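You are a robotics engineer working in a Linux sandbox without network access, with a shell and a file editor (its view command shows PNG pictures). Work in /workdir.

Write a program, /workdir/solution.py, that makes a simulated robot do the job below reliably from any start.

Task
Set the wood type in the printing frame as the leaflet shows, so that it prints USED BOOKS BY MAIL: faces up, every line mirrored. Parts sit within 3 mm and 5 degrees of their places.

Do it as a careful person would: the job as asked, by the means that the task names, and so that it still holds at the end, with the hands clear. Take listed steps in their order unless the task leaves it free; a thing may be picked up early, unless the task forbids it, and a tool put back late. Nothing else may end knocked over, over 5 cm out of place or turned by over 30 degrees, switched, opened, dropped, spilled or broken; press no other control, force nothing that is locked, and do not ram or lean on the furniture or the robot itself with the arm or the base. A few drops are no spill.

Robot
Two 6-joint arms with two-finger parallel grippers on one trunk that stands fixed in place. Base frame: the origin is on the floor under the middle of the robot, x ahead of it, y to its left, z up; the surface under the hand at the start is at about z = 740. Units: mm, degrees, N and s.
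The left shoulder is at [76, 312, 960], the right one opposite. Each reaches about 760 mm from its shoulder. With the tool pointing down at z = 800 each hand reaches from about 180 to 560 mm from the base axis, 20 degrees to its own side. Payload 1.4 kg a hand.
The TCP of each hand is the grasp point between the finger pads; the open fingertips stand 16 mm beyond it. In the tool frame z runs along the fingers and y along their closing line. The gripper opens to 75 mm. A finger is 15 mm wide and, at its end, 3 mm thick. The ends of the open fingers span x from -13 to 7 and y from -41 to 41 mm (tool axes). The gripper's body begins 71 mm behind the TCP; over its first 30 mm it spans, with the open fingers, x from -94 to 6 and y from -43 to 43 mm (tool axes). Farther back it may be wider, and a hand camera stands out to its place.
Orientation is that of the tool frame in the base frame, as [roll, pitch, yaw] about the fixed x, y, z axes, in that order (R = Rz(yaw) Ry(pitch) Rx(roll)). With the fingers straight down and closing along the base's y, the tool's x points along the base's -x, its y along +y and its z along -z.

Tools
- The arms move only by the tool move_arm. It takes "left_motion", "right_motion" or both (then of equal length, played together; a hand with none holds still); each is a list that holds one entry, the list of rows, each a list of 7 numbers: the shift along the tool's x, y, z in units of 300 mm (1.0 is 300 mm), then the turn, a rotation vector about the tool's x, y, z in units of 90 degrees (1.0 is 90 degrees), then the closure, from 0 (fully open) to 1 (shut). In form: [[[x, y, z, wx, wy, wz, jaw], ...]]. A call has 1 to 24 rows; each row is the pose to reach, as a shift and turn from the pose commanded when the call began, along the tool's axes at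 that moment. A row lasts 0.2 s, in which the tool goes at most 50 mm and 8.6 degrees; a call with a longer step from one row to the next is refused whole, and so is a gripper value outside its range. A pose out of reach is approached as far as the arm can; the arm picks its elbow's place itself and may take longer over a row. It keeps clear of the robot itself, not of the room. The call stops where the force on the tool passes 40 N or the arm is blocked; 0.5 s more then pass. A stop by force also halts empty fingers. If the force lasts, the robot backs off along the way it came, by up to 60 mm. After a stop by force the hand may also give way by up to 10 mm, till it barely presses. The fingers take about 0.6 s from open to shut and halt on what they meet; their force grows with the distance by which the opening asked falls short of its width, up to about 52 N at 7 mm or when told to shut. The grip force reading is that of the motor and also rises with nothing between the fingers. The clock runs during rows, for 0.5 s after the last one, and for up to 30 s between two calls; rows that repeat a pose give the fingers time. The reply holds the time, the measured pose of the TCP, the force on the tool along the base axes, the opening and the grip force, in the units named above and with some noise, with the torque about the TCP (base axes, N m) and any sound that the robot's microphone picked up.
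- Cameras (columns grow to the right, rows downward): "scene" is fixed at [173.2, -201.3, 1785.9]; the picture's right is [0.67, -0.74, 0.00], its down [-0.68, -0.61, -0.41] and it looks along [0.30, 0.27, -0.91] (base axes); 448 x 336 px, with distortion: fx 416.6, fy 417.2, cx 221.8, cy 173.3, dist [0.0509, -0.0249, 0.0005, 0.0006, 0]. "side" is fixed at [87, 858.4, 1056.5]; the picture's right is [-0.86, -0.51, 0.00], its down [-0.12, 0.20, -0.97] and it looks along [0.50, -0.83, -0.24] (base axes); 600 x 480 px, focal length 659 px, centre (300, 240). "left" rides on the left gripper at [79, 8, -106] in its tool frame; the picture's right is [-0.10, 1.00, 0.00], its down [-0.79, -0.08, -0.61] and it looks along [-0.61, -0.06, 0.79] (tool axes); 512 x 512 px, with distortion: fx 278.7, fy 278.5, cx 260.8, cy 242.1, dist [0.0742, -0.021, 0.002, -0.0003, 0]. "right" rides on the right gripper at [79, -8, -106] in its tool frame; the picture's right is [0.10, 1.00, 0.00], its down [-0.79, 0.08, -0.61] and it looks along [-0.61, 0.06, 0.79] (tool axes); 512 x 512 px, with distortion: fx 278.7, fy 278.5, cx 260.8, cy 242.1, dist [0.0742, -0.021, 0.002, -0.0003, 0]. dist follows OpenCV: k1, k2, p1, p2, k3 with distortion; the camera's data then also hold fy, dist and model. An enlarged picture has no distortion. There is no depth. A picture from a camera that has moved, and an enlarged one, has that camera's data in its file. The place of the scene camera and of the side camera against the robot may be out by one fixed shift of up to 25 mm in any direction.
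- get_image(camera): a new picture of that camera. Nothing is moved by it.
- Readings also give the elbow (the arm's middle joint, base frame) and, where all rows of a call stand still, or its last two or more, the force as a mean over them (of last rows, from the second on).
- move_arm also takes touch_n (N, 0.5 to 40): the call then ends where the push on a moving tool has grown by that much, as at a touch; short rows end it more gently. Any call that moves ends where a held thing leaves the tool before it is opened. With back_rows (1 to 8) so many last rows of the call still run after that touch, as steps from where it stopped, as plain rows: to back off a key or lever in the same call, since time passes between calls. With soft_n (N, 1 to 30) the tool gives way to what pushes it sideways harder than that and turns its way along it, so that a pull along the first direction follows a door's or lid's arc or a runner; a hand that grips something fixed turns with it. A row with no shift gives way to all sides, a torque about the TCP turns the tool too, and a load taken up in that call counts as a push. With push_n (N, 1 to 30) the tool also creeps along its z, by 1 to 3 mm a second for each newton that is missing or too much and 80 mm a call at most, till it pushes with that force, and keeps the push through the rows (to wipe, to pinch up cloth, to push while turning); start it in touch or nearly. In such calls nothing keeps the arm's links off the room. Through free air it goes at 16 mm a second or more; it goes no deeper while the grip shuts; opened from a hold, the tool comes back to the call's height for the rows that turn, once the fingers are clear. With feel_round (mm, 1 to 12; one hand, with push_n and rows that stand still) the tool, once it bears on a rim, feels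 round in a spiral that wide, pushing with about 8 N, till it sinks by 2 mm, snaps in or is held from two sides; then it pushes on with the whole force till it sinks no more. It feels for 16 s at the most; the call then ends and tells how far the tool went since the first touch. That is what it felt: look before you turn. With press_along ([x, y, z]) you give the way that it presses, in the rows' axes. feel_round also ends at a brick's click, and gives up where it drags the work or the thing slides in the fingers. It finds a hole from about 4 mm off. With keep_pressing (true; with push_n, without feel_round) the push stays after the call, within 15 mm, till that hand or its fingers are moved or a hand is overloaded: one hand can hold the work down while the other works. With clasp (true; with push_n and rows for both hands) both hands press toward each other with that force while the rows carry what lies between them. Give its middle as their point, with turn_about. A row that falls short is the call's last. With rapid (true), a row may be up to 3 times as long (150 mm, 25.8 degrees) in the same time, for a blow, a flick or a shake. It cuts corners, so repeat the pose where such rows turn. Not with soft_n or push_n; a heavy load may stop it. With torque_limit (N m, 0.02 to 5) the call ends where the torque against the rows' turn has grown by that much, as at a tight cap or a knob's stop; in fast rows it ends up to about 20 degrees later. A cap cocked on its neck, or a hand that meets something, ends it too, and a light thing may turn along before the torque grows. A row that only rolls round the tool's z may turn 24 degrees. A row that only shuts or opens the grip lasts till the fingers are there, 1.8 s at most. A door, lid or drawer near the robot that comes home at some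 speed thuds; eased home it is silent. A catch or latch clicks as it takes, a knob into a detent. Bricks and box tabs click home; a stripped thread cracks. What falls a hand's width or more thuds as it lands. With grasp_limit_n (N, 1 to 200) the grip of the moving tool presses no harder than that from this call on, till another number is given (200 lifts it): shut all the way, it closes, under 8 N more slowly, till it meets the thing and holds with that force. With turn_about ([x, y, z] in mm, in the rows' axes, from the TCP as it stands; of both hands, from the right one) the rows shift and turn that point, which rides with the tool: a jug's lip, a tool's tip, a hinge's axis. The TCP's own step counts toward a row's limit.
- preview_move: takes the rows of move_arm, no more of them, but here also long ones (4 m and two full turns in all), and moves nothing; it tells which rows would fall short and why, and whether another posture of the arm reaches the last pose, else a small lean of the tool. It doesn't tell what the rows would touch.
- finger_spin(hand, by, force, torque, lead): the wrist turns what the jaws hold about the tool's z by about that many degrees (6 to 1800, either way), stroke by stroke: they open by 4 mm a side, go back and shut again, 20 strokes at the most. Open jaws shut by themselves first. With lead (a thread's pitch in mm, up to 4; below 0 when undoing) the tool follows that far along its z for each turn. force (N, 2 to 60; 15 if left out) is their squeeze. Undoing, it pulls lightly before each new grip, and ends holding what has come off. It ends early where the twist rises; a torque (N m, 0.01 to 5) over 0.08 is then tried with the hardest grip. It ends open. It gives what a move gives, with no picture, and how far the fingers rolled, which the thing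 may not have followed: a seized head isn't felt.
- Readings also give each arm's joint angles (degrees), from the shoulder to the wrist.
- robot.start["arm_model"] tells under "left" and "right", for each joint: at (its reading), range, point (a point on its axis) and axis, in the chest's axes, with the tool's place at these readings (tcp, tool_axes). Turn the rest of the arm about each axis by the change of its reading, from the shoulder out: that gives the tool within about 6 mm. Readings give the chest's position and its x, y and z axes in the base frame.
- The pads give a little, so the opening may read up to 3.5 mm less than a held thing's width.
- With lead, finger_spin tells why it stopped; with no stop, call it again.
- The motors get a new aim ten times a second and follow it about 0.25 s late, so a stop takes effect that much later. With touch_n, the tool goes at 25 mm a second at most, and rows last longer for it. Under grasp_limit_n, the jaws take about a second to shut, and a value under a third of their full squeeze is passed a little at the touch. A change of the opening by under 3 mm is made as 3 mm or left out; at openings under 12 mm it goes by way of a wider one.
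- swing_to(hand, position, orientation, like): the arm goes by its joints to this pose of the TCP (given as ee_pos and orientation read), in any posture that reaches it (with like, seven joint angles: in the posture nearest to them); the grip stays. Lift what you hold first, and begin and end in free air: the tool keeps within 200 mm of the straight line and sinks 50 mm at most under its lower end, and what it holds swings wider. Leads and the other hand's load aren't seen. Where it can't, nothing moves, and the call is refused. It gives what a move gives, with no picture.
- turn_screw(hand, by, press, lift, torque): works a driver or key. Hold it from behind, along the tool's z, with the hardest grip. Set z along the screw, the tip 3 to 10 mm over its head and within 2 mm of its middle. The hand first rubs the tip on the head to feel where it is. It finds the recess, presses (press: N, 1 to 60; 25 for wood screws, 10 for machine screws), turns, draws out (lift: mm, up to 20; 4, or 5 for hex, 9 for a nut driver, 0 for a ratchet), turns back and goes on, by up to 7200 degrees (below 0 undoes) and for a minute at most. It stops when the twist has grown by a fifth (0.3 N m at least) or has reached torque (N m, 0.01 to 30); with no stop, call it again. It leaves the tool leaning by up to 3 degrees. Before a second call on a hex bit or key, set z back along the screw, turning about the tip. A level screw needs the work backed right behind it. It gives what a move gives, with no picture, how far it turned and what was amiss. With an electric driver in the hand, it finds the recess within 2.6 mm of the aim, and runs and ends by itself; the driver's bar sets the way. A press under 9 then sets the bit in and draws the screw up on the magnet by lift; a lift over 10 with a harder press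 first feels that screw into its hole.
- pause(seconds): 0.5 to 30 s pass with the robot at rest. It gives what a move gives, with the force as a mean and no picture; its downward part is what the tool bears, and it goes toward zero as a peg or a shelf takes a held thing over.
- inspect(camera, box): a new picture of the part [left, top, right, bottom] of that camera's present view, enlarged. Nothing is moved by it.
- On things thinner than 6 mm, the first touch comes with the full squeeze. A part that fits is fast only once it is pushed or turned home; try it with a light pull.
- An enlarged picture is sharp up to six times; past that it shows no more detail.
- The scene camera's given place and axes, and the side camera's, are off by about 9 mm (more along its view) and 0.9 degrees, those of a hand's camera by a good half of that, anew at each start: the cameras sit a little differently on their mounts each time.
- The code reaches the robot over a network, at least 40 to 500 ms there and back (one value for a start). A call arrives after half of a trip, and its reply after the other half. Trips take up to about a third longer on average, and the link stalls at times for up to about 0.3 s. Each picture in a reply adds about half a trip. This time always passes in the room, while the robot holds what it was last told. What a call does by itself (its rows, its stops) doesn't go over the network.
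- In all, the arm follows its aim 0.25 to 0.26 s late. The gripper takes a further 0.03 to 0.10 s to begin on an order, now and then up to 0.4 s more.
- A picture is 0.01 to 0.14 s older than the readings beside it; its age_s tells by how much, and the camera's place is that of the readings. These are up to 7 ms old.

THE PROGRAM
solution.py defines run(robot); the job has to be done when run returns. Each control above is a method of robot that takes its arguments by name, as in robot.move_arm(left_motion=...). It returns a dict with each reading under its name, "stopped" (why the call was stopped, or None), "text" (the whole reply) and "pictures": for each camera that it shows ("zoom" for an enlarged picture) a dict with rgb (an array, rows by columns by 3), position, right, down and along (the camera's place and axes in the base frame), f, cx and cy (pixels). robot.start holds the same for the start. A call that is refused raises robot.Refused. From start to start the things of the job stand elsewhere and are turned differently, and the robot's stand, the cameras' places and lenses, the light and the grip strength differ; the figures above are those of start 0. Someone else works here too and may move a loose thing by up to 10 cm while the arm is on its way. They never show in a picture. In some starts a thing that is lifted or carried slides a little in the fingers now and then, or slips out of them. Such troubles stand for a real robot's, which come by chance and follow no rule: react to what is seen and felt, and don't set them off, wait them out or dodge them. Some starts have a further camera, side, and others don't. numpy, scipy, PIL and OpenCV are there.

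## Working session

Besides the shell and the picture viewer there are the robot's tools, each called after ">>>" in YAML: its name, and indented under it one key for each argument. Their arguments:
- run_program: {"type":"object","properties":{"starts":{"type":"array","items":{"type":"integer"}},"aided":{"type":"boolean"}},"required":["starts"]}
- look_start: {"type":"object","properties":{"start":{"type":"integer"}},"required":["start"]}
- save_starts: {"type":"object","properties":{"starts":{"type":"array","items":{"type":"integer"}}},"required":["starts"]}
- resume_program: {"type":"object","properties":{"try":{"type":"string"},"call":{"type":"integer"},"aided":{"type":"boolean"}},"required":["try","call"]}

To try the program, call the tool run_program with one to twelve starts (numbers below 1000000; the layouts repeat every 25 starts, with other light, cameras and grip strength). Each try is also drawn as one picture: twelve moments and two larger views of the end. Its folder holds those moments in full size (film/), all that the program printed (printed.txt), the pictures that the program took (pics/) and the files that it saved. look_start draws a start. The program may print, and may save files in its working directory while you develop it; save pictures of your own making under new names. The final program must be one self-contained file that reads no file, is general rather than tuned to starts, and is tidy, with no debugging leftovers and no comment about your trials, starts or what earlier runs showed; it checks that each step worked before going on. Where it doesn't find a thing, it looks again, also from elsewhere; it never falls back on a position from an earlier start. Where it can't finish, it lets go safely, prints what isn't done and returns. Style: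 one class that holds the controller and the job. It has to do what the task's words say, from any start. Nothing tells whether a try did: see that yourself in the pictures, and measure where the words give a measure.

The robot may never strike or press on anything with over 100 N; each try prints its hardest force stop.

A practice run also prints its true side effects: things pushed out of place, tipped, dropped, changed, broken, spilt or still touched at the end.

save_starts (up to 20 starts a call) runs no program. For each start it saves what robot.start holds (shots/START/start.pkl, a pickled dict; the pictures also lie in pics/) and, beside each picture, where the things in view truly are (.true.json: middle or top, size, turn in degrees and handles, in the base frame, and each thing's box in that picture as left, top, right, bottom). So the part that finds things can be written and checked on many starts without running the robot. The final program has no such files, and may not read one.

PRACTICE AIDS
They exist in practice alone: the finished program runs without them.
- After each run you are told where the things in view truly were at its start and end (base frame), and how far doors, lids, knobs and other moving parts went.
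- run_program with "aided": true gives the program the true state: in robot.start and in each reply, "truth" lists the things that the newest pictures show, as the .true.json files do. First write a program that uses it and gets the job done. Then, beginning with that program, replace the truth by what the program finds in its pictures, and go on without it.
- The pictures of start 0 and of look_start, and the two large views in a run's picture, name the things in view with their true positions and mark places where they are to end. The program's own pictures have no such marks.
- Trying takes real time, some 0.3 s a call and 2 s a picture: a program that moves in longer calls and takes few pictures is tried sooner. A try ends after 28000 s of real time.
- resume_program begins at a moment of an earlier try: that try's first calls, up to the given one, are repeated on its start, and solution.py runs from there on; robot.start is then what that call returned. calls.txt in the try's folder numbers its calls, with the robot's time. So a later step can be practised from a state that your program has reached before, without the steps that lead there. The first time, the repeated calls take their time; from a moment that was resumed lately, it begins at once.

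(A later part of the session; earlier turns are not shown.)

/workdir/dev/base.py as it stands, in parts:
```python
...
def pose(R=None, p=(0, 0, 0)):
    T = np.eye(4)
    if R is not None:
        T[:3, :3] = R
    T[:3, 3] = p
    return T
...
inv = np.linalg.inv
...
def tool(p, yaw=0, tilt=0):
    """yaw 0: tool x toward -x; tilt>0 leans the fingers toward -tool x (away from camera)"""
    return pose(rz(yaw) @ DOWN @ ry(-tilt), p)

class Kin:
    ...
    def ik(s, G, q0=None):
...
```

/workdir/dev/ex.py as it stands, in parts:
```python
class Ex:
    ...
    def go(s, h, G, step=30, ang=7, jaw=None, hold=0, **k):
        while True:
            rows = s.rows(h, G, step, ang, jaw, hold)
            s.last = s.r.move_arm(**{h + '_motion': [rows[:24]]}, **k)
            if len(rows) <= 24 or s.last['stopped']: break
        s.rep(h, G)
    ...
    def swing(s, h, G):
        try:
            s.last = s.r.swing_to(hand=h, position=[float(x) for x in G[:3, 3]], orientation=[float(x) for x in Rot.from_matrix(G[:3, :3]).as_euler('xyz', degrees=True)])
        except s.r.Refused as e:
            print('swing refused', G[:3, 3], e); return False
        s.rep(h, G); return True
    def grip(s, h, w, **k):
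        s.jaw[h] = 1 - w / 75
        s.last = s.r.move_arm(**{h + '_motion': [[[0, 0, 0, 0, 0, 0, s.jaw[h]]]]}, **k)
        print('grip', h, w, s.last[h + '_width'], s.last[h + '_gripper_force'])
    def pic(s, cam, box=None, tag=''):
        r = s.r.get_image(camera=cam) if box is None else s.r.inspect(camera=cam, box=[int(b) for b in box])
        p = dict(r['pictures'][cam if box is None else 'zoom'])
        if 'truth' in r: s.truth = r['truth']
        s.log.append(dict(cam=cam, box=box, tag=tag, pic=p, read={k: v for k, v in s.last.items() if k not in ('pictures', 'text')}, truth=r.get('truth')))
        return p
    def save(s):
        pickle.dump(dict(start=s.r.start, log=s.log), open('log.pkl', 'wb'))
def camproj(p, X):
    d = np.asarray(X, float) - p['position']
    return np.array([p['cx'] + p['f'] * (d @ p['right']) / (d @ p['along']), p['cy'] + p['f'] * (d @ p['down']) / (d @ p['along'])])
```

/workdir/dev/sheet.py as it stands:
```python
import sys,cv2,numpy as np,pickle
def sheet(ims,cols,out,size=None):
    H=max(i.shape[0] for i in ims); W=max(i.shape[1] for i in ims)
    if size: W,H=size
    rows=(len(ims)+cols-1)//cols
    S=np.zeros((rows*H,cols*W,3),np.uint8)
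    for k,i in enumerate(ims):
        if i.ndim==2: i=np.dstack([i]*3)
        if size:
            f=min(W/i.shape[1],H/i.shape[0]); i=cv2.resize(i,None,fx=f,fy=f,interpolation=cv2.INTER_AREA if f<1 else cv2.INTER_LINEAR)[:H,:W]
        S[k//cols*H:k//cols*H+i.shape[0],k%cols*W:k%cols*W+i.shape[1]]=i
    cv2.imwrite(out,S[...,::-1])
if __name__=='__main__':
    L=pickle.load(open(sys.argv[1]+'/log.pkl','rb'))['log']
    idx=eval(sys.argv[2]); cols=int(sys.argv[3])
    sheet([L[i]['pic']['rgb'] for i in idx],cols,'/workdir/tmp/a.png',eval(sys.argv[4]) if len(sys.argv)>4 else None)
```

```bash
cd /workdir; d=$(ls -d runs/* | tail -1); ls $d; cat $d/printed.txt; python3 dev/sheet.py $d "range(7)" 3 "(512,512)"
```

```text
calls.txt
film
film.png
log.pkl
pics
printed.txt
solution.py
grip left 45 45.1 0.0
go left [440.  22. 850.] err [ 1.3 -0.6  0.6] [-0.1 -0.3  0.4] F [2.5, -0.6, -0.1] w 45.1 0.0 None t 2.7
go left [440.  22. 790.] err [-2.1  0.2  0.4] [ 0.1 -0.  -0.3] F [1.1, -1.4, -1.3] w 45.1 0.0 None t 4.2
go left [440.  22. 755.] err [-0.4  0.4  4.1] [ 0.2  0.1 -0.2] F [0.1, -1.4, 1.3] w 45.1 0.1 stopped in row 8 (left hand): the force on the tool changed by as much as was asked; the commanded pose now lies on the row's line, as far along as the tool got t 6.8
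go left [440.   22.  760.6] err [ 0.7 -0.4 -0.9] [ 0.1 -0.  -0.2] F [-2.9, 2.4, 0.1] w 45.1 0.1 None t 7.7
grip left 0 14.8 51.9
go left [427.7  22.  760.6] err [ 5.6 -1.8  0.2] [-1.  -0.9  2.8] F [6.2, -2.3, 2.5] w 15.4 51.7 None t 10.3
   lead [-5.6  1.8 -0.2] [ 1.   0.9 -2.8] [-0.03, 0.79, 1.34] [40.7, 61.6, 0.0, 61.7, 55.4, 89.9, -46.5]
go left [425.3  22.  760.6] err [ 6.7 -1.6 -0.1] [-0.7 -2.2  0.3] F [6.1, -1.9, 2.9] w 16.5 52.0 None t 11.3
   lead [-12.3   3.4  -0.1] [ 1.7  3.1 -3.1] [-0.15, 0.62, 1.34] [41.3, 60.2, 0.0, 64.5, 53.1, 90.9, -48.4]
go left [424.   22.  760.6] err [ 7.3 -1.6 -0.4] [-0.3 -1.5 -0.4] F [4.3, 0.9, 0.2] w 16.5 52.2 None t 12.4
   lead [-19.6   5.    0.3] [ 2.   4.6 -2.7] [-0.31, 0.35, 1.27] [41.3, 60.8, 0.0, 63.3, 54.5, 90.7, -49.1]
go left [423.3  22.  760.6] err [ 5.9 -1.3  0.1] [ 0.2 -1.6 -0.8] F [7.1, -1.0, 0.7] w 16.2 51.2 None t 13.4
   lead [-25.5   6.3   0.2] [ 1.8  6.2 -1.9] [-0.32, 0.3, 1.13] [41.6, 60.4, 0.0, 64.1, 54.3, 91.2, -49.2]
go left [421.2  22.  760.6] err [4.7 0.8 0. ] [ 0.1 -1.2 -1.2] F [7.4, -0.7, 2.3] w 15.4 52.0 None t 14.5
   lead [-30.2   5.5   0.2] [ 1.6  7.4 -0.8] [-0.14, 0.3, 1.02] [41.7, 59.7, 0.0, 65.6, 53.8, 90.9, -49.5]
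go left [417.9  22.  760.6] err [6.  1.1 0.8] [ 0.2 -1.  -1.2] F [10.4, -0.9, -0.2] w 15.1 52.2 None t 15.6
   lead [-36.2   4.4  -0.6] [1.3 8.5 0.4] [0.08, 0.57, 1.06] [41.7, 59.5, 0.0, 65.9, 54.1, 90.8, -49.4]
go left [415.9  22.  760.6] err [5.5 1.6 0.3] [ 0.4 -1.  -1.1] F [11.3, -1.0, 3.4] w 14.6 52.0 None t 16.7
   lead [-41.7   2.8  -0.9] [0.9 9.5 1.5] [-0.08, 0.38, 0.8] [42.0, 59.1, 0.0, 66.7, 53.7, 91.0, -49.2]
go left [413.4  22.  760.6] err [ 5.7  1.8 -0.3] [ 0.3 -1.2 -1.3] F [13.9, -0.7, 3.7] w 14.6 52.2 None t 17.8
   lead [-47.4   1.   -0.6] [ 0.5 10.7  2.8] [0.08, 0.43, 0.71] [42.1, 58.4, 0.0, 68.1, 52.8, 91.0, -49.2]
go left [411.1  22.  760.6] err [ 5.6  1.6 -0.2] [ 0.3 -1.4 -1.4] F [15.4, 1.6, 4.7] w 14.6 52.0 None t 18.9
   lead [-53.   -0.6  -0.4] [ 0.1 12.1  4.1] [-0.23, 0.28, 0.57] [42.4, 57.9, 0.0, 69.2, 52.1, 91.1, -49.0]
go left [408.7  22.  760.6] err [5.  1.3 0. ] [ 0.2 -1.2 -1.4] F [16.8, 0.2, 3.2] w 14.6 52.2 None t 19.9
   lead [-58.   -1.9  -0.4] [-0.1 13.3  5.5] [0.13, 0.43, 0.38] [42.6, 57.5, 0.0, 70.0, 51.8, 90.9, -48.8]
go left [405.7  22.  760.6] err [ 5.5  1.1 -0.5] [ 0.1 -1.  -1.2] F [16.4, 4.0, 4.5] w 14.6 52.2 None t 21.0
   lead [-63.5  -3.    0.1] [-0.3 14.3  6.7] [-0.1, 0.24, 0.28] [42.7, 57.2, 0.0, 70.7, 51.5, 90.7, -48.5]
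go left [403.2  22.  760.6] err [ 2.6  0.3 -0.4] [-0.2 -0.7 -0.9] F [16.8, 0.7, 7.5] w 14.6 51.5 None t 22.0
   lead [-66.1  -3.3   0.5] [-0.3 15.1  7.5] [0.01, 0.17, 0.07] [43.1, 56.4, 0.0, 72.0, 50.9, 90.3, -47.8]
go left [397.8  22.  760.6] err [ 2.1 -0.1 -0.6] [-0.3 -0.6 -0.6] F [19.0, 0.8, 6.7] w 14.6 51.5 None t 23.1
   lead [-68.2  -3.2   1.1] [-0.1 15.7  8.1] [0.21, 0.39, -0.01] [43.6, 55.6, 0.0, 73.6, 50.2, 90.2, -47.1]
go left [391.9  22.  760.6] err [ 1.9 -1.  -0.8] [-0.3 -0.4 -0.4] F [18.5, 1.5, 5.9] w 14.6 51.8 None t 24.1
   lead [-70.1  -2.2   1.9] [ 0.2 16.   8.6] [0.05, 0.22, -0.05] [44.1, 54.8, 0.0, 75.3, 49.4, 90.1, -46.3]
go left [385.8  22.  760.6] err [-0.9 -1.2 -0.7] [-0.4 -0.  -0. ] F [16.8, 0.1, 7.8] w 14.6 51.6 None t 25.1
   lead [-69.2  -1.    2.6] [ 0.5 16.   8.6] [0.08, 0.37, 0.03] [44.8, 53.8, 0.0, 77.3, 48.6, 89.7, -45.2]
go left [376.9  22.  760.6] err [ 1.2 -1.1 -1.5] [-0.8 -0.1  0.1] F [17.7, 1.2, 7.5] w 14.6 52.2 None t 26.2
   lead [-70.4   0.1   4.1] [ 1.3 16.1  8.5] [-0.06, 0.21, -0.05] [45.3, 52.4, 0.0, 80.0, 46.9, 89.5, -44.6]
go left [370.1  22.  760.6] err [-1.1 -1.8 -0.8] [-0.4 -0.1  0.2] F [17.1, -0.3, 3.2] w 14.6 52.4 None t 27.2
   lead [-69.3   1.9   4.9] [ 1.7 16.1  8.5] [0.12, 0.23, -0.08] [46.3, 51.5, 0.0, 81.6, 46.5, 89.8, -43.6]
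go left [361.   22.  760.6] err [-1.5 -2.  -0.4] [-0.5  0.5  0.3] F [15.5, -0.5, 3.1] w 14.6 52.0 None t 28.2
   lead [-67.8   3.9   5.3] [ 2.3 15.6  8.2] [0.15, 0.3, -0.21] [47.0, 50.4, 0.0, 83.6, 45.9, 89.3, -42.8]
go left [351.5  22.  760.6] err [-1.  -1.4 -0.5] [-0.4  0.3  0.2] F [16.0, -1.3, 6.7] w 14.6 52.2 None t 29.3
   lead [-66.8   5.3   5.8] [ 2.7 15.3  8.1] [-0.04, 0.26, 0.1] [47.9, 49.1, 0.0, 86.2, 44.6, 89.5, -42.0]
go left [342.5  22.  760.6] err [ 0.2 -0.5 -0.8] [-0.5  0.2  0.1] F [17.5, -1.2, 5.9] w 14.6 52.0 None t 30.3
   lead [-67.    5.8   6.6] [ 3.2 15.   8. ] [-0.04, 0.13, 0.03] [48.6, 47.8, 0.0, 88.7, 43.2, 89.5, -41.3]
go left [334.7  22.  760.6] err [-0.4 -0.8 -0.2] [-0.2 -0.   0.1] F [15.7, 0.2, 4.2] w 14.6 52.3 None t 31.4
   lead [-66.6   6.6   6.8] [ 3.4 15.   8.1] [-0.24, 0.29, 0.13] [49.6, 46.9, 0.0, 90.4, 42.5, 89.9, -40.3]
go left [326.3  22.  760.6] err [-2.5  0.4 -0.2] [-0.1  0.4  0.2] F [17.1, -1.9, 3.5] w 14.6 51.9 None t 32.4
   lead [-64.1   6.2   7. ] [ 3.5 14.5  7.9] [-0.07, 0.2, 0.08] [50.5, 45.8, 0.0, 92.5, 41.9, 89.6, -39.3]
go left [315.8  22.  760.6] err [-1.5  0.8  0.2] [0.1 0.4 0.2] F [16.9, -2.0, 4.0] w 14.6 52.4 None t 33.5
   lead [-62.6   5.4   6.8] [ 3.4 14.1  7.7] [0.19, 0.49, 0.04] [51.5, 44.8, 0.0, 94.4, 41.2, 89.7, -38.3]
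go left [306.3  22.  760.6] err [-0.7  1.  -0.2] [0.6 0.  0.1] F [16.5, -0.6, 5.9] w 14.6 52.0 None t 34.5
   lead [-61.9   4.4   7. ] [ 2.8 14.1  7.7] [-0.02, 0.18, 0.11] [52.7, 44.0, 0.0, 96.2, 40.3, 90.4, -37.2]
go left [297.6  22.  760.6] err [-0.2  1.4  0.4] [-0.1  0.  -0.1] F [16.4, -0.4, 5.8] w 14.6 52.2 None t 35.6
   lead [-61.7   3.    6.6] [ 2.9 14.2  7.6] [-0.14, 0.23, 0.26] [53.5, 42.5, 0.0, 98.8, 38.6, 90.0, -36.6]
go left [290.   22.  760.6] err [0.  0.6 0.5] [-0. -0. -0.] F [16.2, -1.9, 1.1] w 14.6 52.2 None t 36.6
   lead [-61.7   2.4   6.1] [ 2.9 14.2  7.7] [0.21, 0.48, -0.04] [54.4, 41.8, 0.0, 99.9, 38.2, 90.1, -35.6]
grip left 45 44.8 0.0
go left [296.5  22.  850. ] err [-0.7  1.4 -1.5] [ 1.   0.2 -0.4] F [-0.2, 0.6, -0.7] w 44.8 0.1 None t 41.8
go left [260. 450. 950.] err [0.5 1.9 0. ] [ 0.5  0.1 -0.2] F [1.2, 0.8, 1.2] w 44.8 0.0 None t 43.6
```

View /workdir/tmp/a.png

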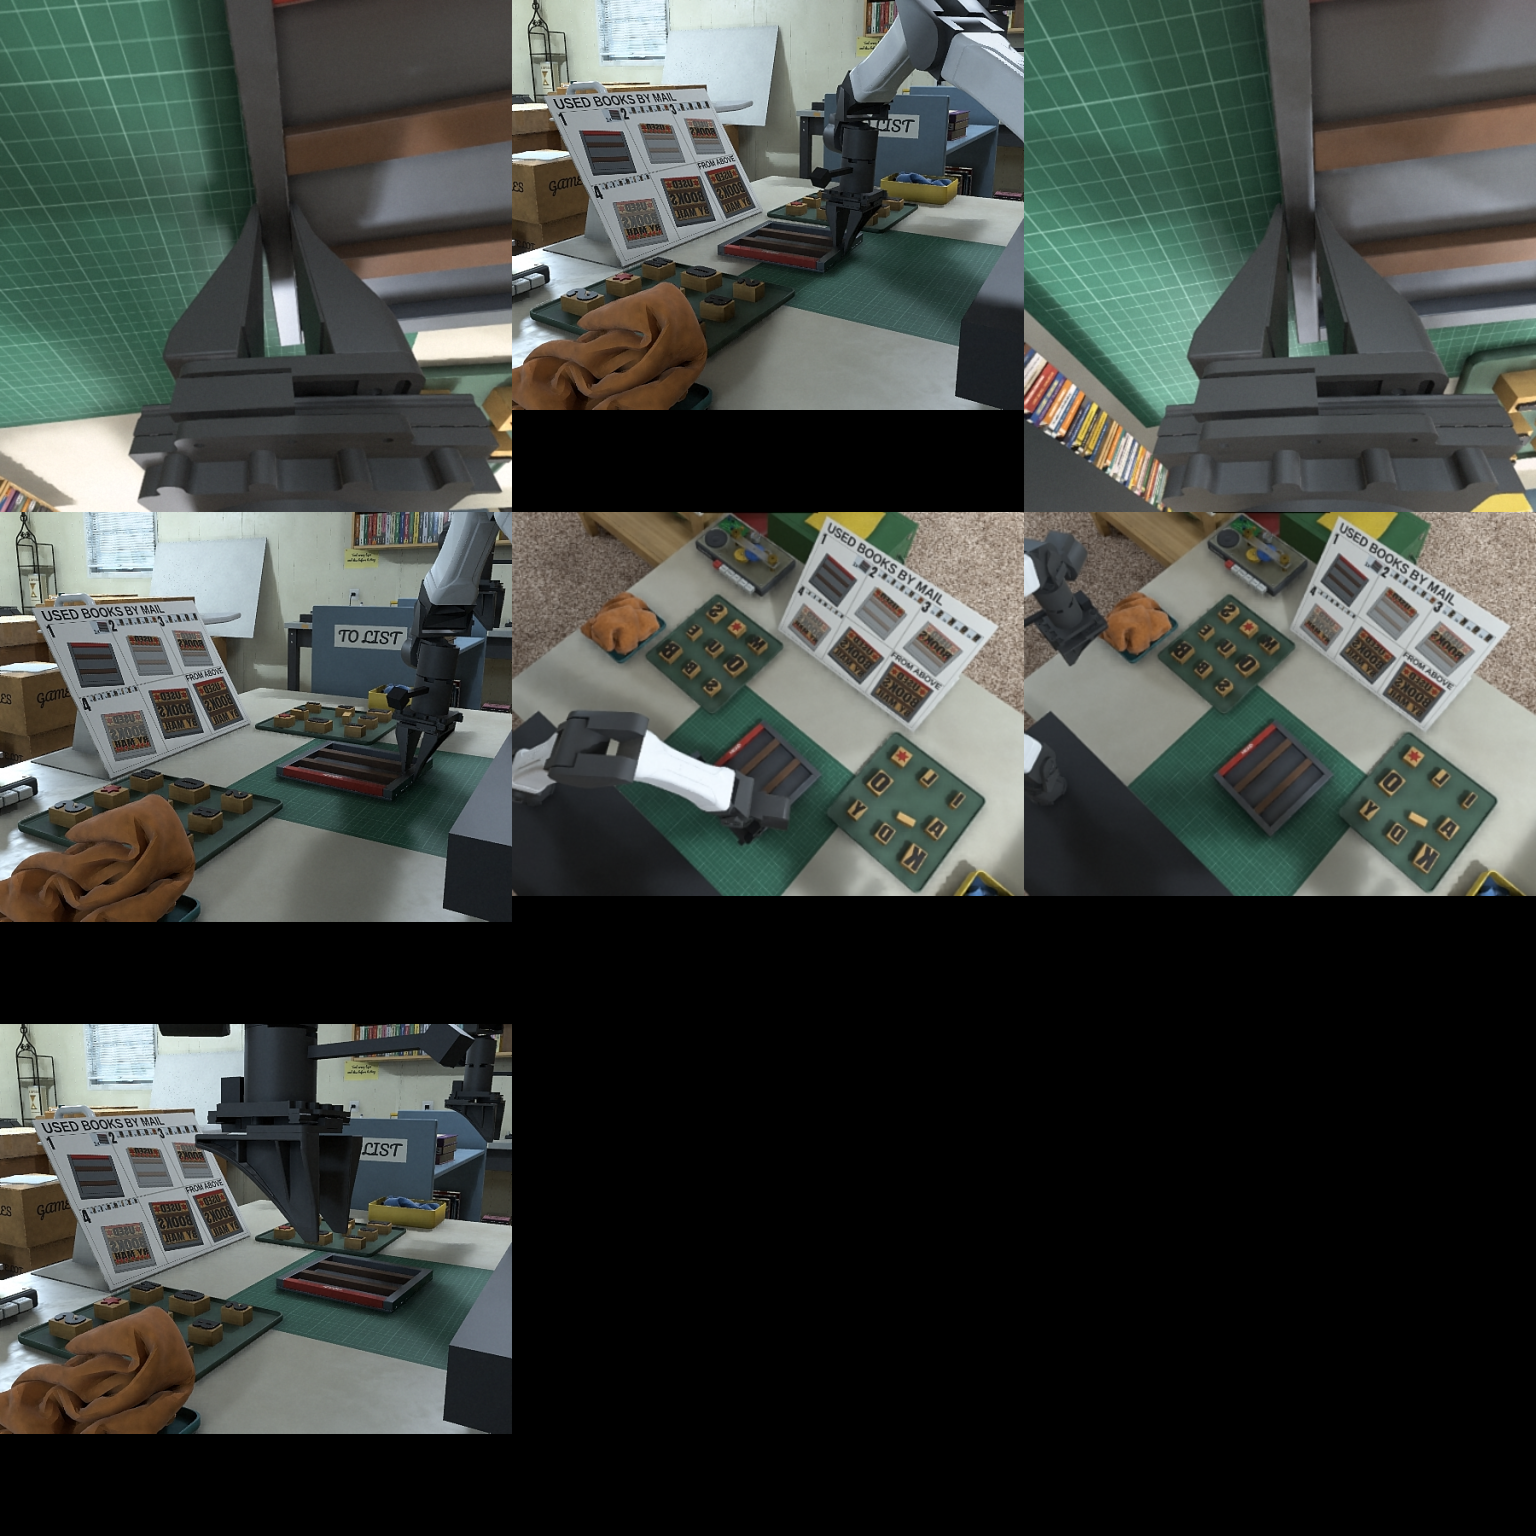

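```bash
cd /workdir; tail -5 runs/006_start0/calls.txt; cat > dev/e3.py <<'E'
def camT(p):
    return pose(np.array([p['right'], p['down'], p['along']]).T, p['position'])
def run(robot):
    e = Ex(robot)
    rng = np.random.default_rng(0)
    CAM = {h: inv(e.T(h)) @ camT(robot.get_image(camera=h)['pictures'][h]) for h in ('left','right')}
    def aim(h, X, yaw, tilt, dist, up=0.28):
        R = tool([0,0,0], yaw, tilt)
        C = R @ CAM[h]
        d = C[:3,:3] @ np.array([0,-up,1]); d/=np.linalg.norm(d)
        return pose(R[:3,:3], np.array(X) - dist*d - C[:3,3])
    def ok(h,G):
        q = e.kin[h].ik(G)
        return q is not None and abs(q[5])<np.radians(114) and q[2]>np.radians(15) and G[2,3]>805
    F=[394,15,757]
    for h,sg in (('left',1),('right',-1)):
        e.grip(h,75)
        n=0
        while n<22:
            G = aim(h, F+np.r_[rng.uniform(-20,20,2),0], rng.uniform(-180,180), rng.choice([0,0,-15,-25,15]), rng.uniform(190,300))
            if not ok(h,G) or G[0,3]<260: continue
            T=e.T(h); 
            if T[2,3]<860: e.go(h,pose(T[:3,:3],T[:3,3]+[0,0,50]))
            U=G.copy(); U[2,3]=max(U[2,3],860)
            if not e.swing(h,U): continue
            e.go(h,G,hold=1)
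            e.pic(h,[60,0,460,400],'frame'); n+=1
        T=e.T(h); e.go(h,pose(T[:3,:3],T[:3,3]+[0,0,50]))
        y0 = 320 if h=='left' else -260
        for x in (475,555,635):
            for y in (y0-72,y0,y0+72):
                for yaw0 in (0,-70,70):
                    for k in range(200):
                        G = aim(h,[x,y,767], yaw0+rng.uniform(-30,30)*min(1,k/50), rng.uniform(-30,-30+k*0.4), rng.uniform(170,190+k*0.3))
                        if ok(h,G): break
                    else:
                        print('no view',x,y,yaw0); continue
                    U=G.copy(); U[2,3]=max(U[2,3],850)
                    if not e.swing(h,U): continue
                    e.go(h,G,hold=1)
                    p=e.pic(h,[60,0,460,400],f'tray {x} {y}')
                    # centre the close view on the nearest wood
                    u=camproj(p,[x,y,760]); 
                    im=p['rgb'].astype(float); m=((im[...,0]-im[...,2])>0.35*im[...,0])&(im[...,0]>im[...,1])&(im[...,0]>50)
                    m=cv2.morphologyEx(m.astype(np.uint8),cv2.MORPH_CLOSE,np.ones((13,13)))
                    nn,lab,st,ce=cv2.connectedComponentsWithStats(m)
                    c=[st[i,:2]+st[i,2:4]/2 for i in range(1,nn) if st[i,4]>300]
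                    if c: u=min(c,key=lambda c:np.linalg.norm(c-u))
                    u=(u-[p['cx'],p['cy']])/p['f']*278.7+[260.8,242.1]
                    e.pic(h,[u[0]-58,max(0,u[1]-58),u[0]+58,max(0,u[1]-58)+116],f'block {x} {y}')
                    T=e.T(h); 
                    if T[2,3]<840: e.go(h,pose(T[:3,:3],T[:3,3]+[0,0,40]))
        e.swing(h,tool([300,sg*330,860],0))
        for w in (75,55,36,20):
            e.grip(h,w); e.pic(h,[140,130,400,390],f'fing {w}')
        e.swing(h, tool([260, sg*450, 950], 0))
    e.save()
E
cat dev/base.py dev/ex.py dev/e3.py > solution.py
```

```text
39 40.2 s move_arm
40 41.8 s move_arm
41 43.6 s swing_to
42 43.8 s get_image
43 44.0 s get_image
```

>>> resume_program:
  try: "runs/006_start0"
  call: 41

```text
start 0: the program ran to its end; ended at 415 s after 398 calls; force stops 0; side effects: none; picture: runs/007_start0/film.png
truly, at the start (base frame, mm): printing frame middle [530.0, 22.0, 749.0], turned 3.0 degrees; star block middle [635.0, 320.0, 756.0], turned -89.0 degrees; letter u block middle [555.0, 320.0, 756.0], turned -91.0 degrees; letter s block middle [475.0, 248.0, 756.0], turned -90.0 degrees; letter e block middle [555.0, 392.0, 756.0], turned -88.0 degrees; letter d block middle [475.0, -260.0, 756.0], turned -89.0 degrees; star block middle [635.0, -188.0, 756.0], turned -89.0 degrees; large letter b block middle [475.0, 392.0, 756.0], turned -87.0 degrees; large letter o block middle [555.0, -188.0, 756.0], turned -94.0 degrees; large letter o block middle [555.0, 248.0, 756.0], turned -95.0 degrees; large letter k block middle [475.0, -332.0, 756.0], turned -86.0 degrees; large letter s block middle [635.0, 392.0, 756.0], turned -89.0 degrees; letter b block middle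 [475.0, 320.0, 756.0], turned -87.0 degrees; letter y block middle [475.0, -188.0, 756.0], turned -92.0 degrees; blank block middle [528.0, -275.0, 754.0], turned 12.0 degrees; letter m block middle [635.0, 248.0, 756.0], turned -93.0 degrees
truly, at the end (base frame, mm): printing frame middle [394.0, 15.0, 749.0], turned -4.0 degrees; star block middle [635.0, 320.0, 756.0], turned -89.0 degrees; letter u block middle [555.0, 320.0, 756.0], turned -91.0 degrees; letter s block middle [475.0, 248.0, 756.0], turned -90.0 degrees; letter e block middle [555.0, 392.0, 756.0], turned -88.0 degrees; letter d block middle [475.0, -260.0, 756.0], turned -89.0 degrees; star block middle [635.0, -188.0, 756.0], turned -89.0 degrees; large letter b block middle [475.0, 392.0, 756.0], turned -87.0 degrees; large letter o block middle [555.0, -188.0, 756.0], turned -94.0 degrees; large letter o block middle [555.0, 248.0, 756.0], turned -95.0 degrees; large letter k block middle [475.0, -332.0, 756.0], turned -86.0 degrees; large letter s block middle [635.0, 392.0, 756.0], turned -89.0 degrees; letter b block middle [475.0, 320.0, 756.0], turned -87.0 degrees; letter y block middle [475.0, -188.0, 756.0], turned -92.0 degrees; blank block middle [528.0, -275.0, 754.0], turned 12.0 degrees; letter m block middle [635.0, 248.0, 756.0], turned -93.0 degrees
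, 0.5, 0.0] w 75.0 0.1 None t 368.4
go right [ 613.  -360.3  850. ] err [ 0.1 -0.7  0.6] [-0.1 -0.1  0. ] F [-3.1, 0.3, 0.2] w 75.0 0.1 None t 372.5
go right [ 613.  -360.3  831.6] err [-0.4  0.2  1. ] [-0.1  0.1  0.1] F [0.2, -0.8, 0.7] w 75.0 0.1 None t 373.5
go right [ 612.6 -360.1  872.6] err [ 0.4  0.  -1.7] [ 0.  -0.1 -0.1] F [1.3, -0.9, 0.3] w 75.0 0.1 None t 374.9
go right [ 598.5 -253.6  850. ] err [ 0.   0.7 -0.6] [-0.   0.3  0. ] F [-2.5, -0.5, 0.4] w 75.0 0.0 None t 378.0
go right [ 598.5 -253.6  847.9] err [-0.4 -0.1 -0.1] [ 0.1 -0.1  0.1] F [2.7, 0.0, 0.7] w 75.0 0.0 None t 379.0
go right [ 597.1 -226.2  864.6] err [-0.6  0.   1.1] [ 0.   0.2 -0.1] F [-2.3, 0.5, -0.2] w 75.0 0.1 None t 382.5
go right [ 597.1 -226.2  864.6] err [ 0.6  0.3 -2.3] [-0.2 -0.   0. ] F [3.4, 0.4, -1.0] w 75.0 0.0 None t 383.6
go right [ 622.3 -269.3  850. ] err [-0.1 -0.1  0.9] [-0.   0.  -0.4] F [1.4, -0.1, 0.0] w 75.0 0.0 None t 387.1
go right [ 622.3 -269.3  827. ] err [-1.6 -0.5 -1.5] [-0.2  0.1  0.1] F [2.6, -0.4, 0.0] w 75.0 0.0 None t 388.1
go right [ 620.7 -269.8  865.5] err [ 2.8 -0.3  2.9] [ 0.  -0.5  0. ] F [-0.3, 0.4, 0.3] w 75.0 0.2 None t 389.6
go right [ 614.6 -188.2  850. ] err [-0.1 -0.4 -1. ] [-0.   0.2  0.3] F [2.7, 1.8, -0.7] w 75.0 0.0 None t 392.5
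go right [ 614.6 -188.2  833.4] err [-0.3  0.8  1.6] [0.1 0.1 0. ] F [0.2, 0.1, -0.9] w 75.0 0.1 None t 393.6
go right [ 614.3 -187.4  875. ] err [-0.4 -0.2  0.1] [ 0.1 -0.1  0. ] F [-2.6, -1.1, -1.0] w 75.0 0.1 None t 395.1
go right [ 610.5 -162.3  850. ] err [-0.  -0.1 -0.1] [ 0.2 -0.1 -0. ] F [-2.8, -0.1, -0.1] w 75.0 0.0 None t 398.6
go right [ 610.5 -162.3  828.9] err [-0.   0.6  1.9] [-0.2 -0.1  0.1] F [-0.1, 0.2, 0.3] w 75.0 0.1 None t 399.6
go right [ 610.5 -161.7  870.8] err [-0.3 -0.8 -1.2] [-0.   0.2  0.1] F [-1.7, -1.3, -0.3] w 75.0 0.2 None t 401.3
go right [ 619.6 -201.3  850. ] err [ 0.3 -0.8 -0.3] [-0.2  0.  -0.3] F [-2.9, 0.4, -0.1] w 75.0 0.0 None t 404.6
go right [ 619.6 -201.3  824.8] err [-1.  -0.2 -0.6] [-0.  -0.1  0. ] F [1.0, 0.9, 0.1] w 75.0 0.0 None t 405.7
go right [ 618.6 -201.5  864.2] err [ 0.8  0.2 -0.7] [ 0.1 -0.1  0.1] F [-0.8, 0.1, -1.6] w 75.0 0.1 None t 407.1
go right [ 300. -330.  860.] err [ 0.1 -0.1  0.3] [ 0.  -0.1  0.1] F [1.6, -0.2, 0.4] w 75.0 0.1 None t 408.8
grip right 75 75.0 0.1
grip right 55 54.9 0.1
grip right 36 36.1 0.0
grip right 20 19.9 0.1
go right [ 260. -450.  950.] err [ 0.3 -0.3 -0.8] [-0.2  0.2  0. ] F [-0.5, 1.1, 0.1] w 19.9 0.0 None t 414.8
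```

```bash
cd /workdir; d=$(ls -d runs/* | tail -1); grep -v '^go' $d/printed.txt; python3 - <<'E'
import pickle,sys
sys.path.insert(0,'dev')
from sheet import sheet
L=pickle.load(open('runs/007_start0/log.pkl','rb'))['log']
print(len(L))
B=[l['pic']['rgb'] for l in L if l['tag'].startswith('block')]
sheet(B,9,'tmp/a.png',(220,220))
B=[l['pic']['rgb'] for l in L if l['tag'].startswith('frame')]
sheet(B,9,'tmp/b.png',(220,220))
E
```

```text
grip left 75 74.8 0.0
swing refused [484.73675665 212.33445082 850.        ] it found no way there; nothing moved
swing refused [497.83534507 310.82734247 850.        ] it found no way there; nothing moved
swing refused [488.08598186 356.67466395 850.        ] it found no way there; nothing moved
swing refused [481.32975773 427.61812204 850.        ] it found no way there; nothing moved
swing refused [555.67495944 354.10589489 850.        ] it found no way there; nothing moved
swing refused [619.70069036 220.46919829 850.        ] it found no way there; nothing moved
grip left 75 74.8 0.1
grip left 55 54.6 0.1
grip left 36 35.8 0.0
grip left 20 19.6 0.0
grip right 75 75.0 0.0
grip right 75 75.0 0.1
grip right 55 54.9 0.1
grip right 36 36.1 0.0
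grip right 20 19.9 0.1
148
```

View /workdir/tmp/a.png

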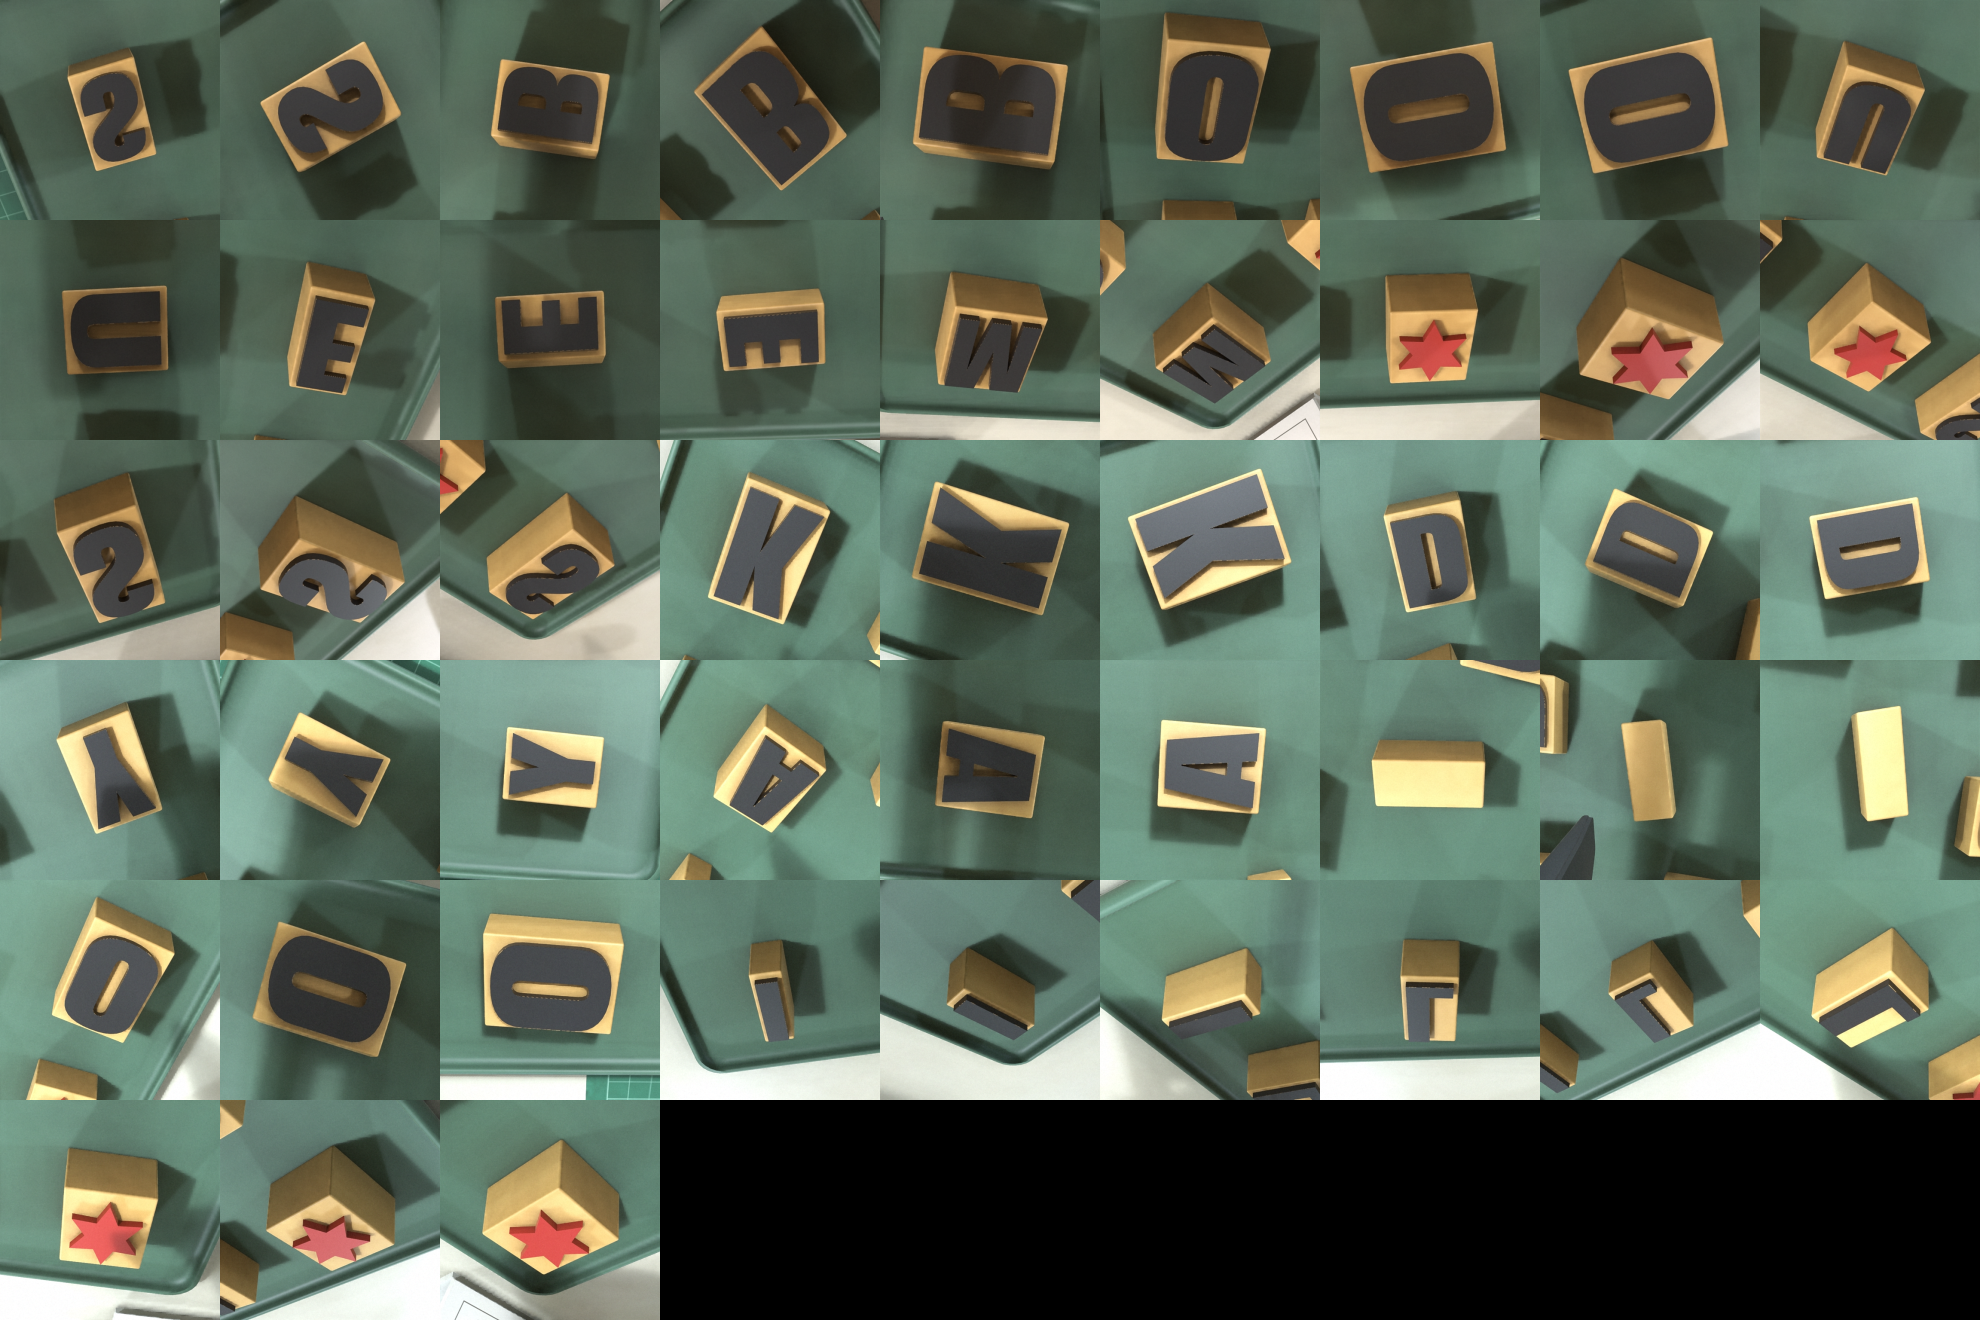

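View /workdir/tmp/b.png

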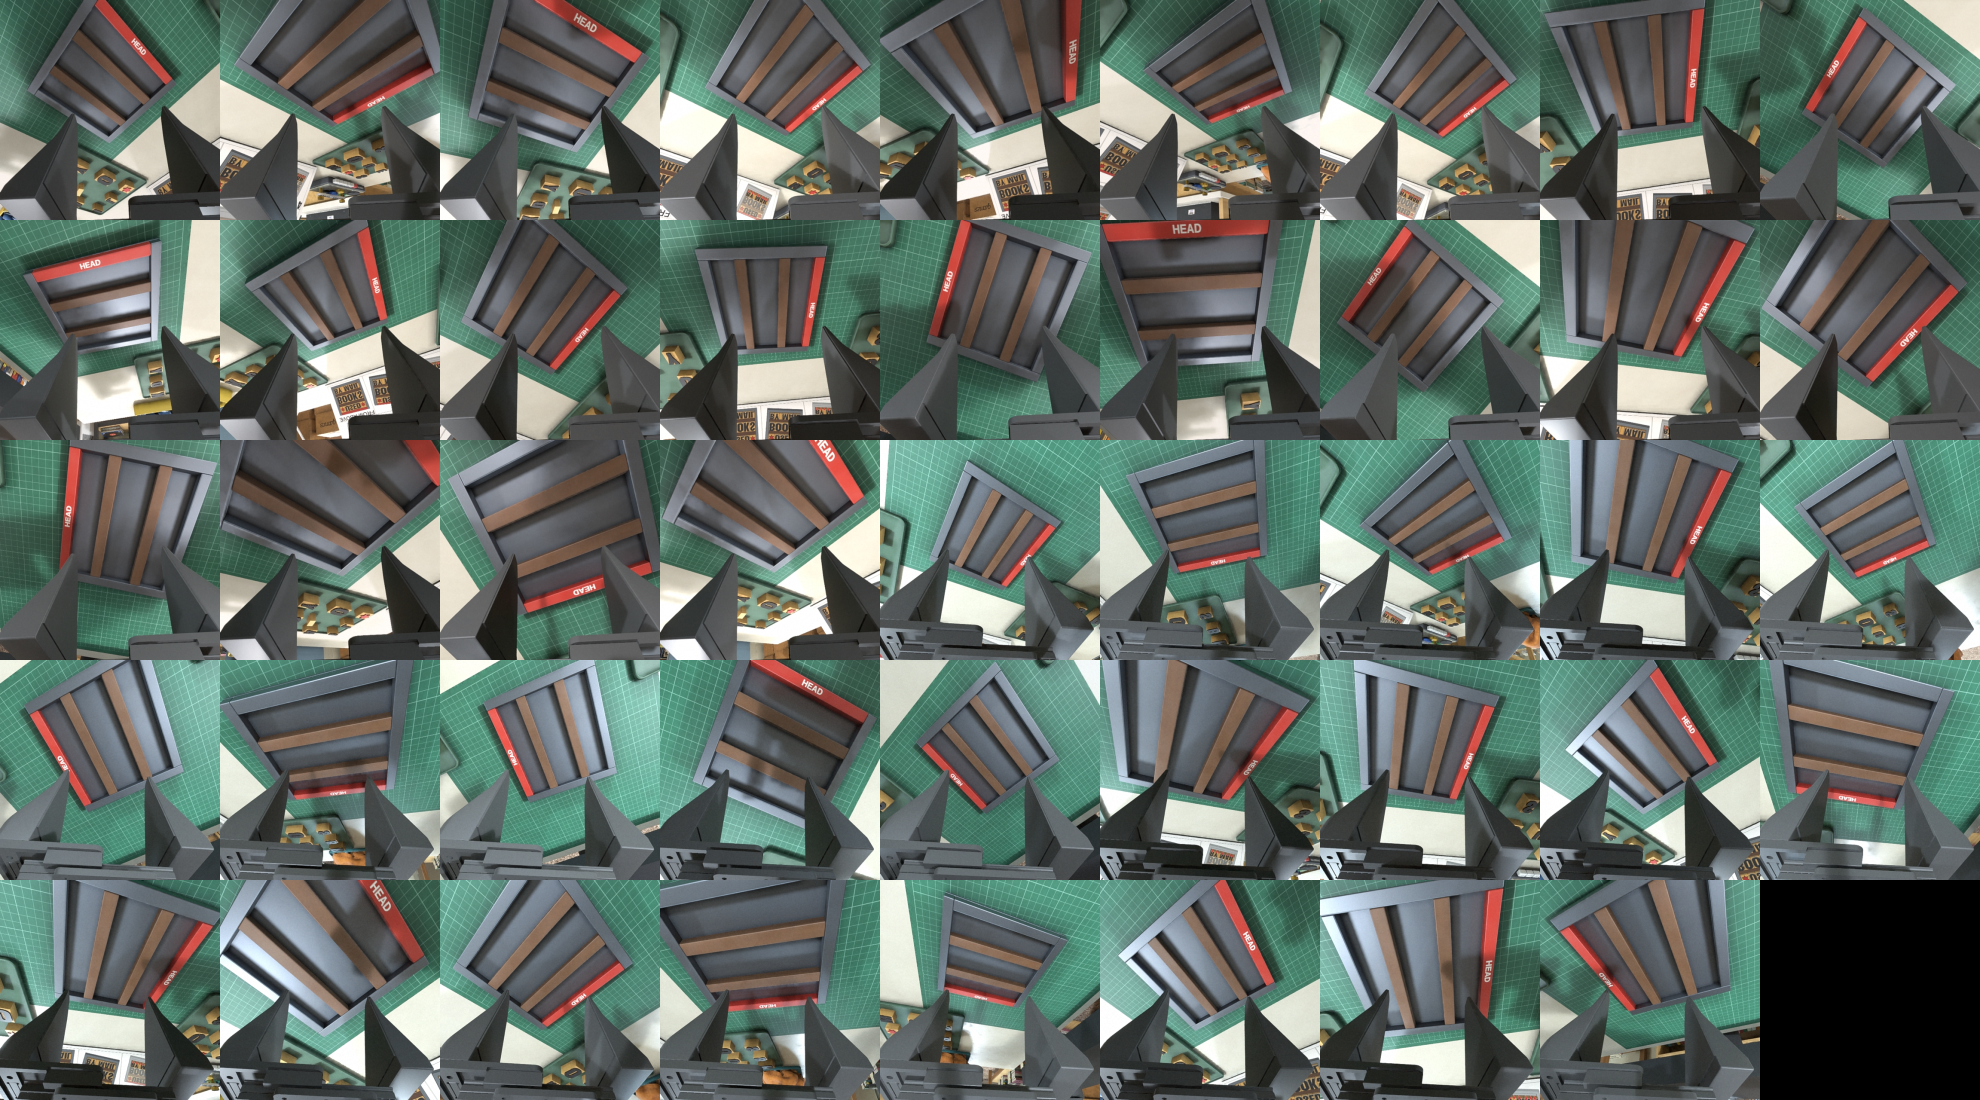

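```bash
cd /workdir; python3 - <<'E'
import pickle,sys,cv2,numpy as np
sys.path.insert(0,'dev')
from sheet import sheet
L=pickle.load(open('runs/007_start0/log.pkl','rb'))['log']
B=[l['pic']['rgb'] for l in L if l['tag'].startswith('frame')]
Bk=[l['pic']['rgb'] for l in L if l['tag'].startswith('block')]
Fg=[l['pic']['rgb'] for l in L if l['tag'].startswith('fing')]
sheet([B[2],B[19],Bk[5],Bk[20],Fg[0],Fg[6]],2,'tmp/a.png',(900,900))
E
```

```text
(no output)
```

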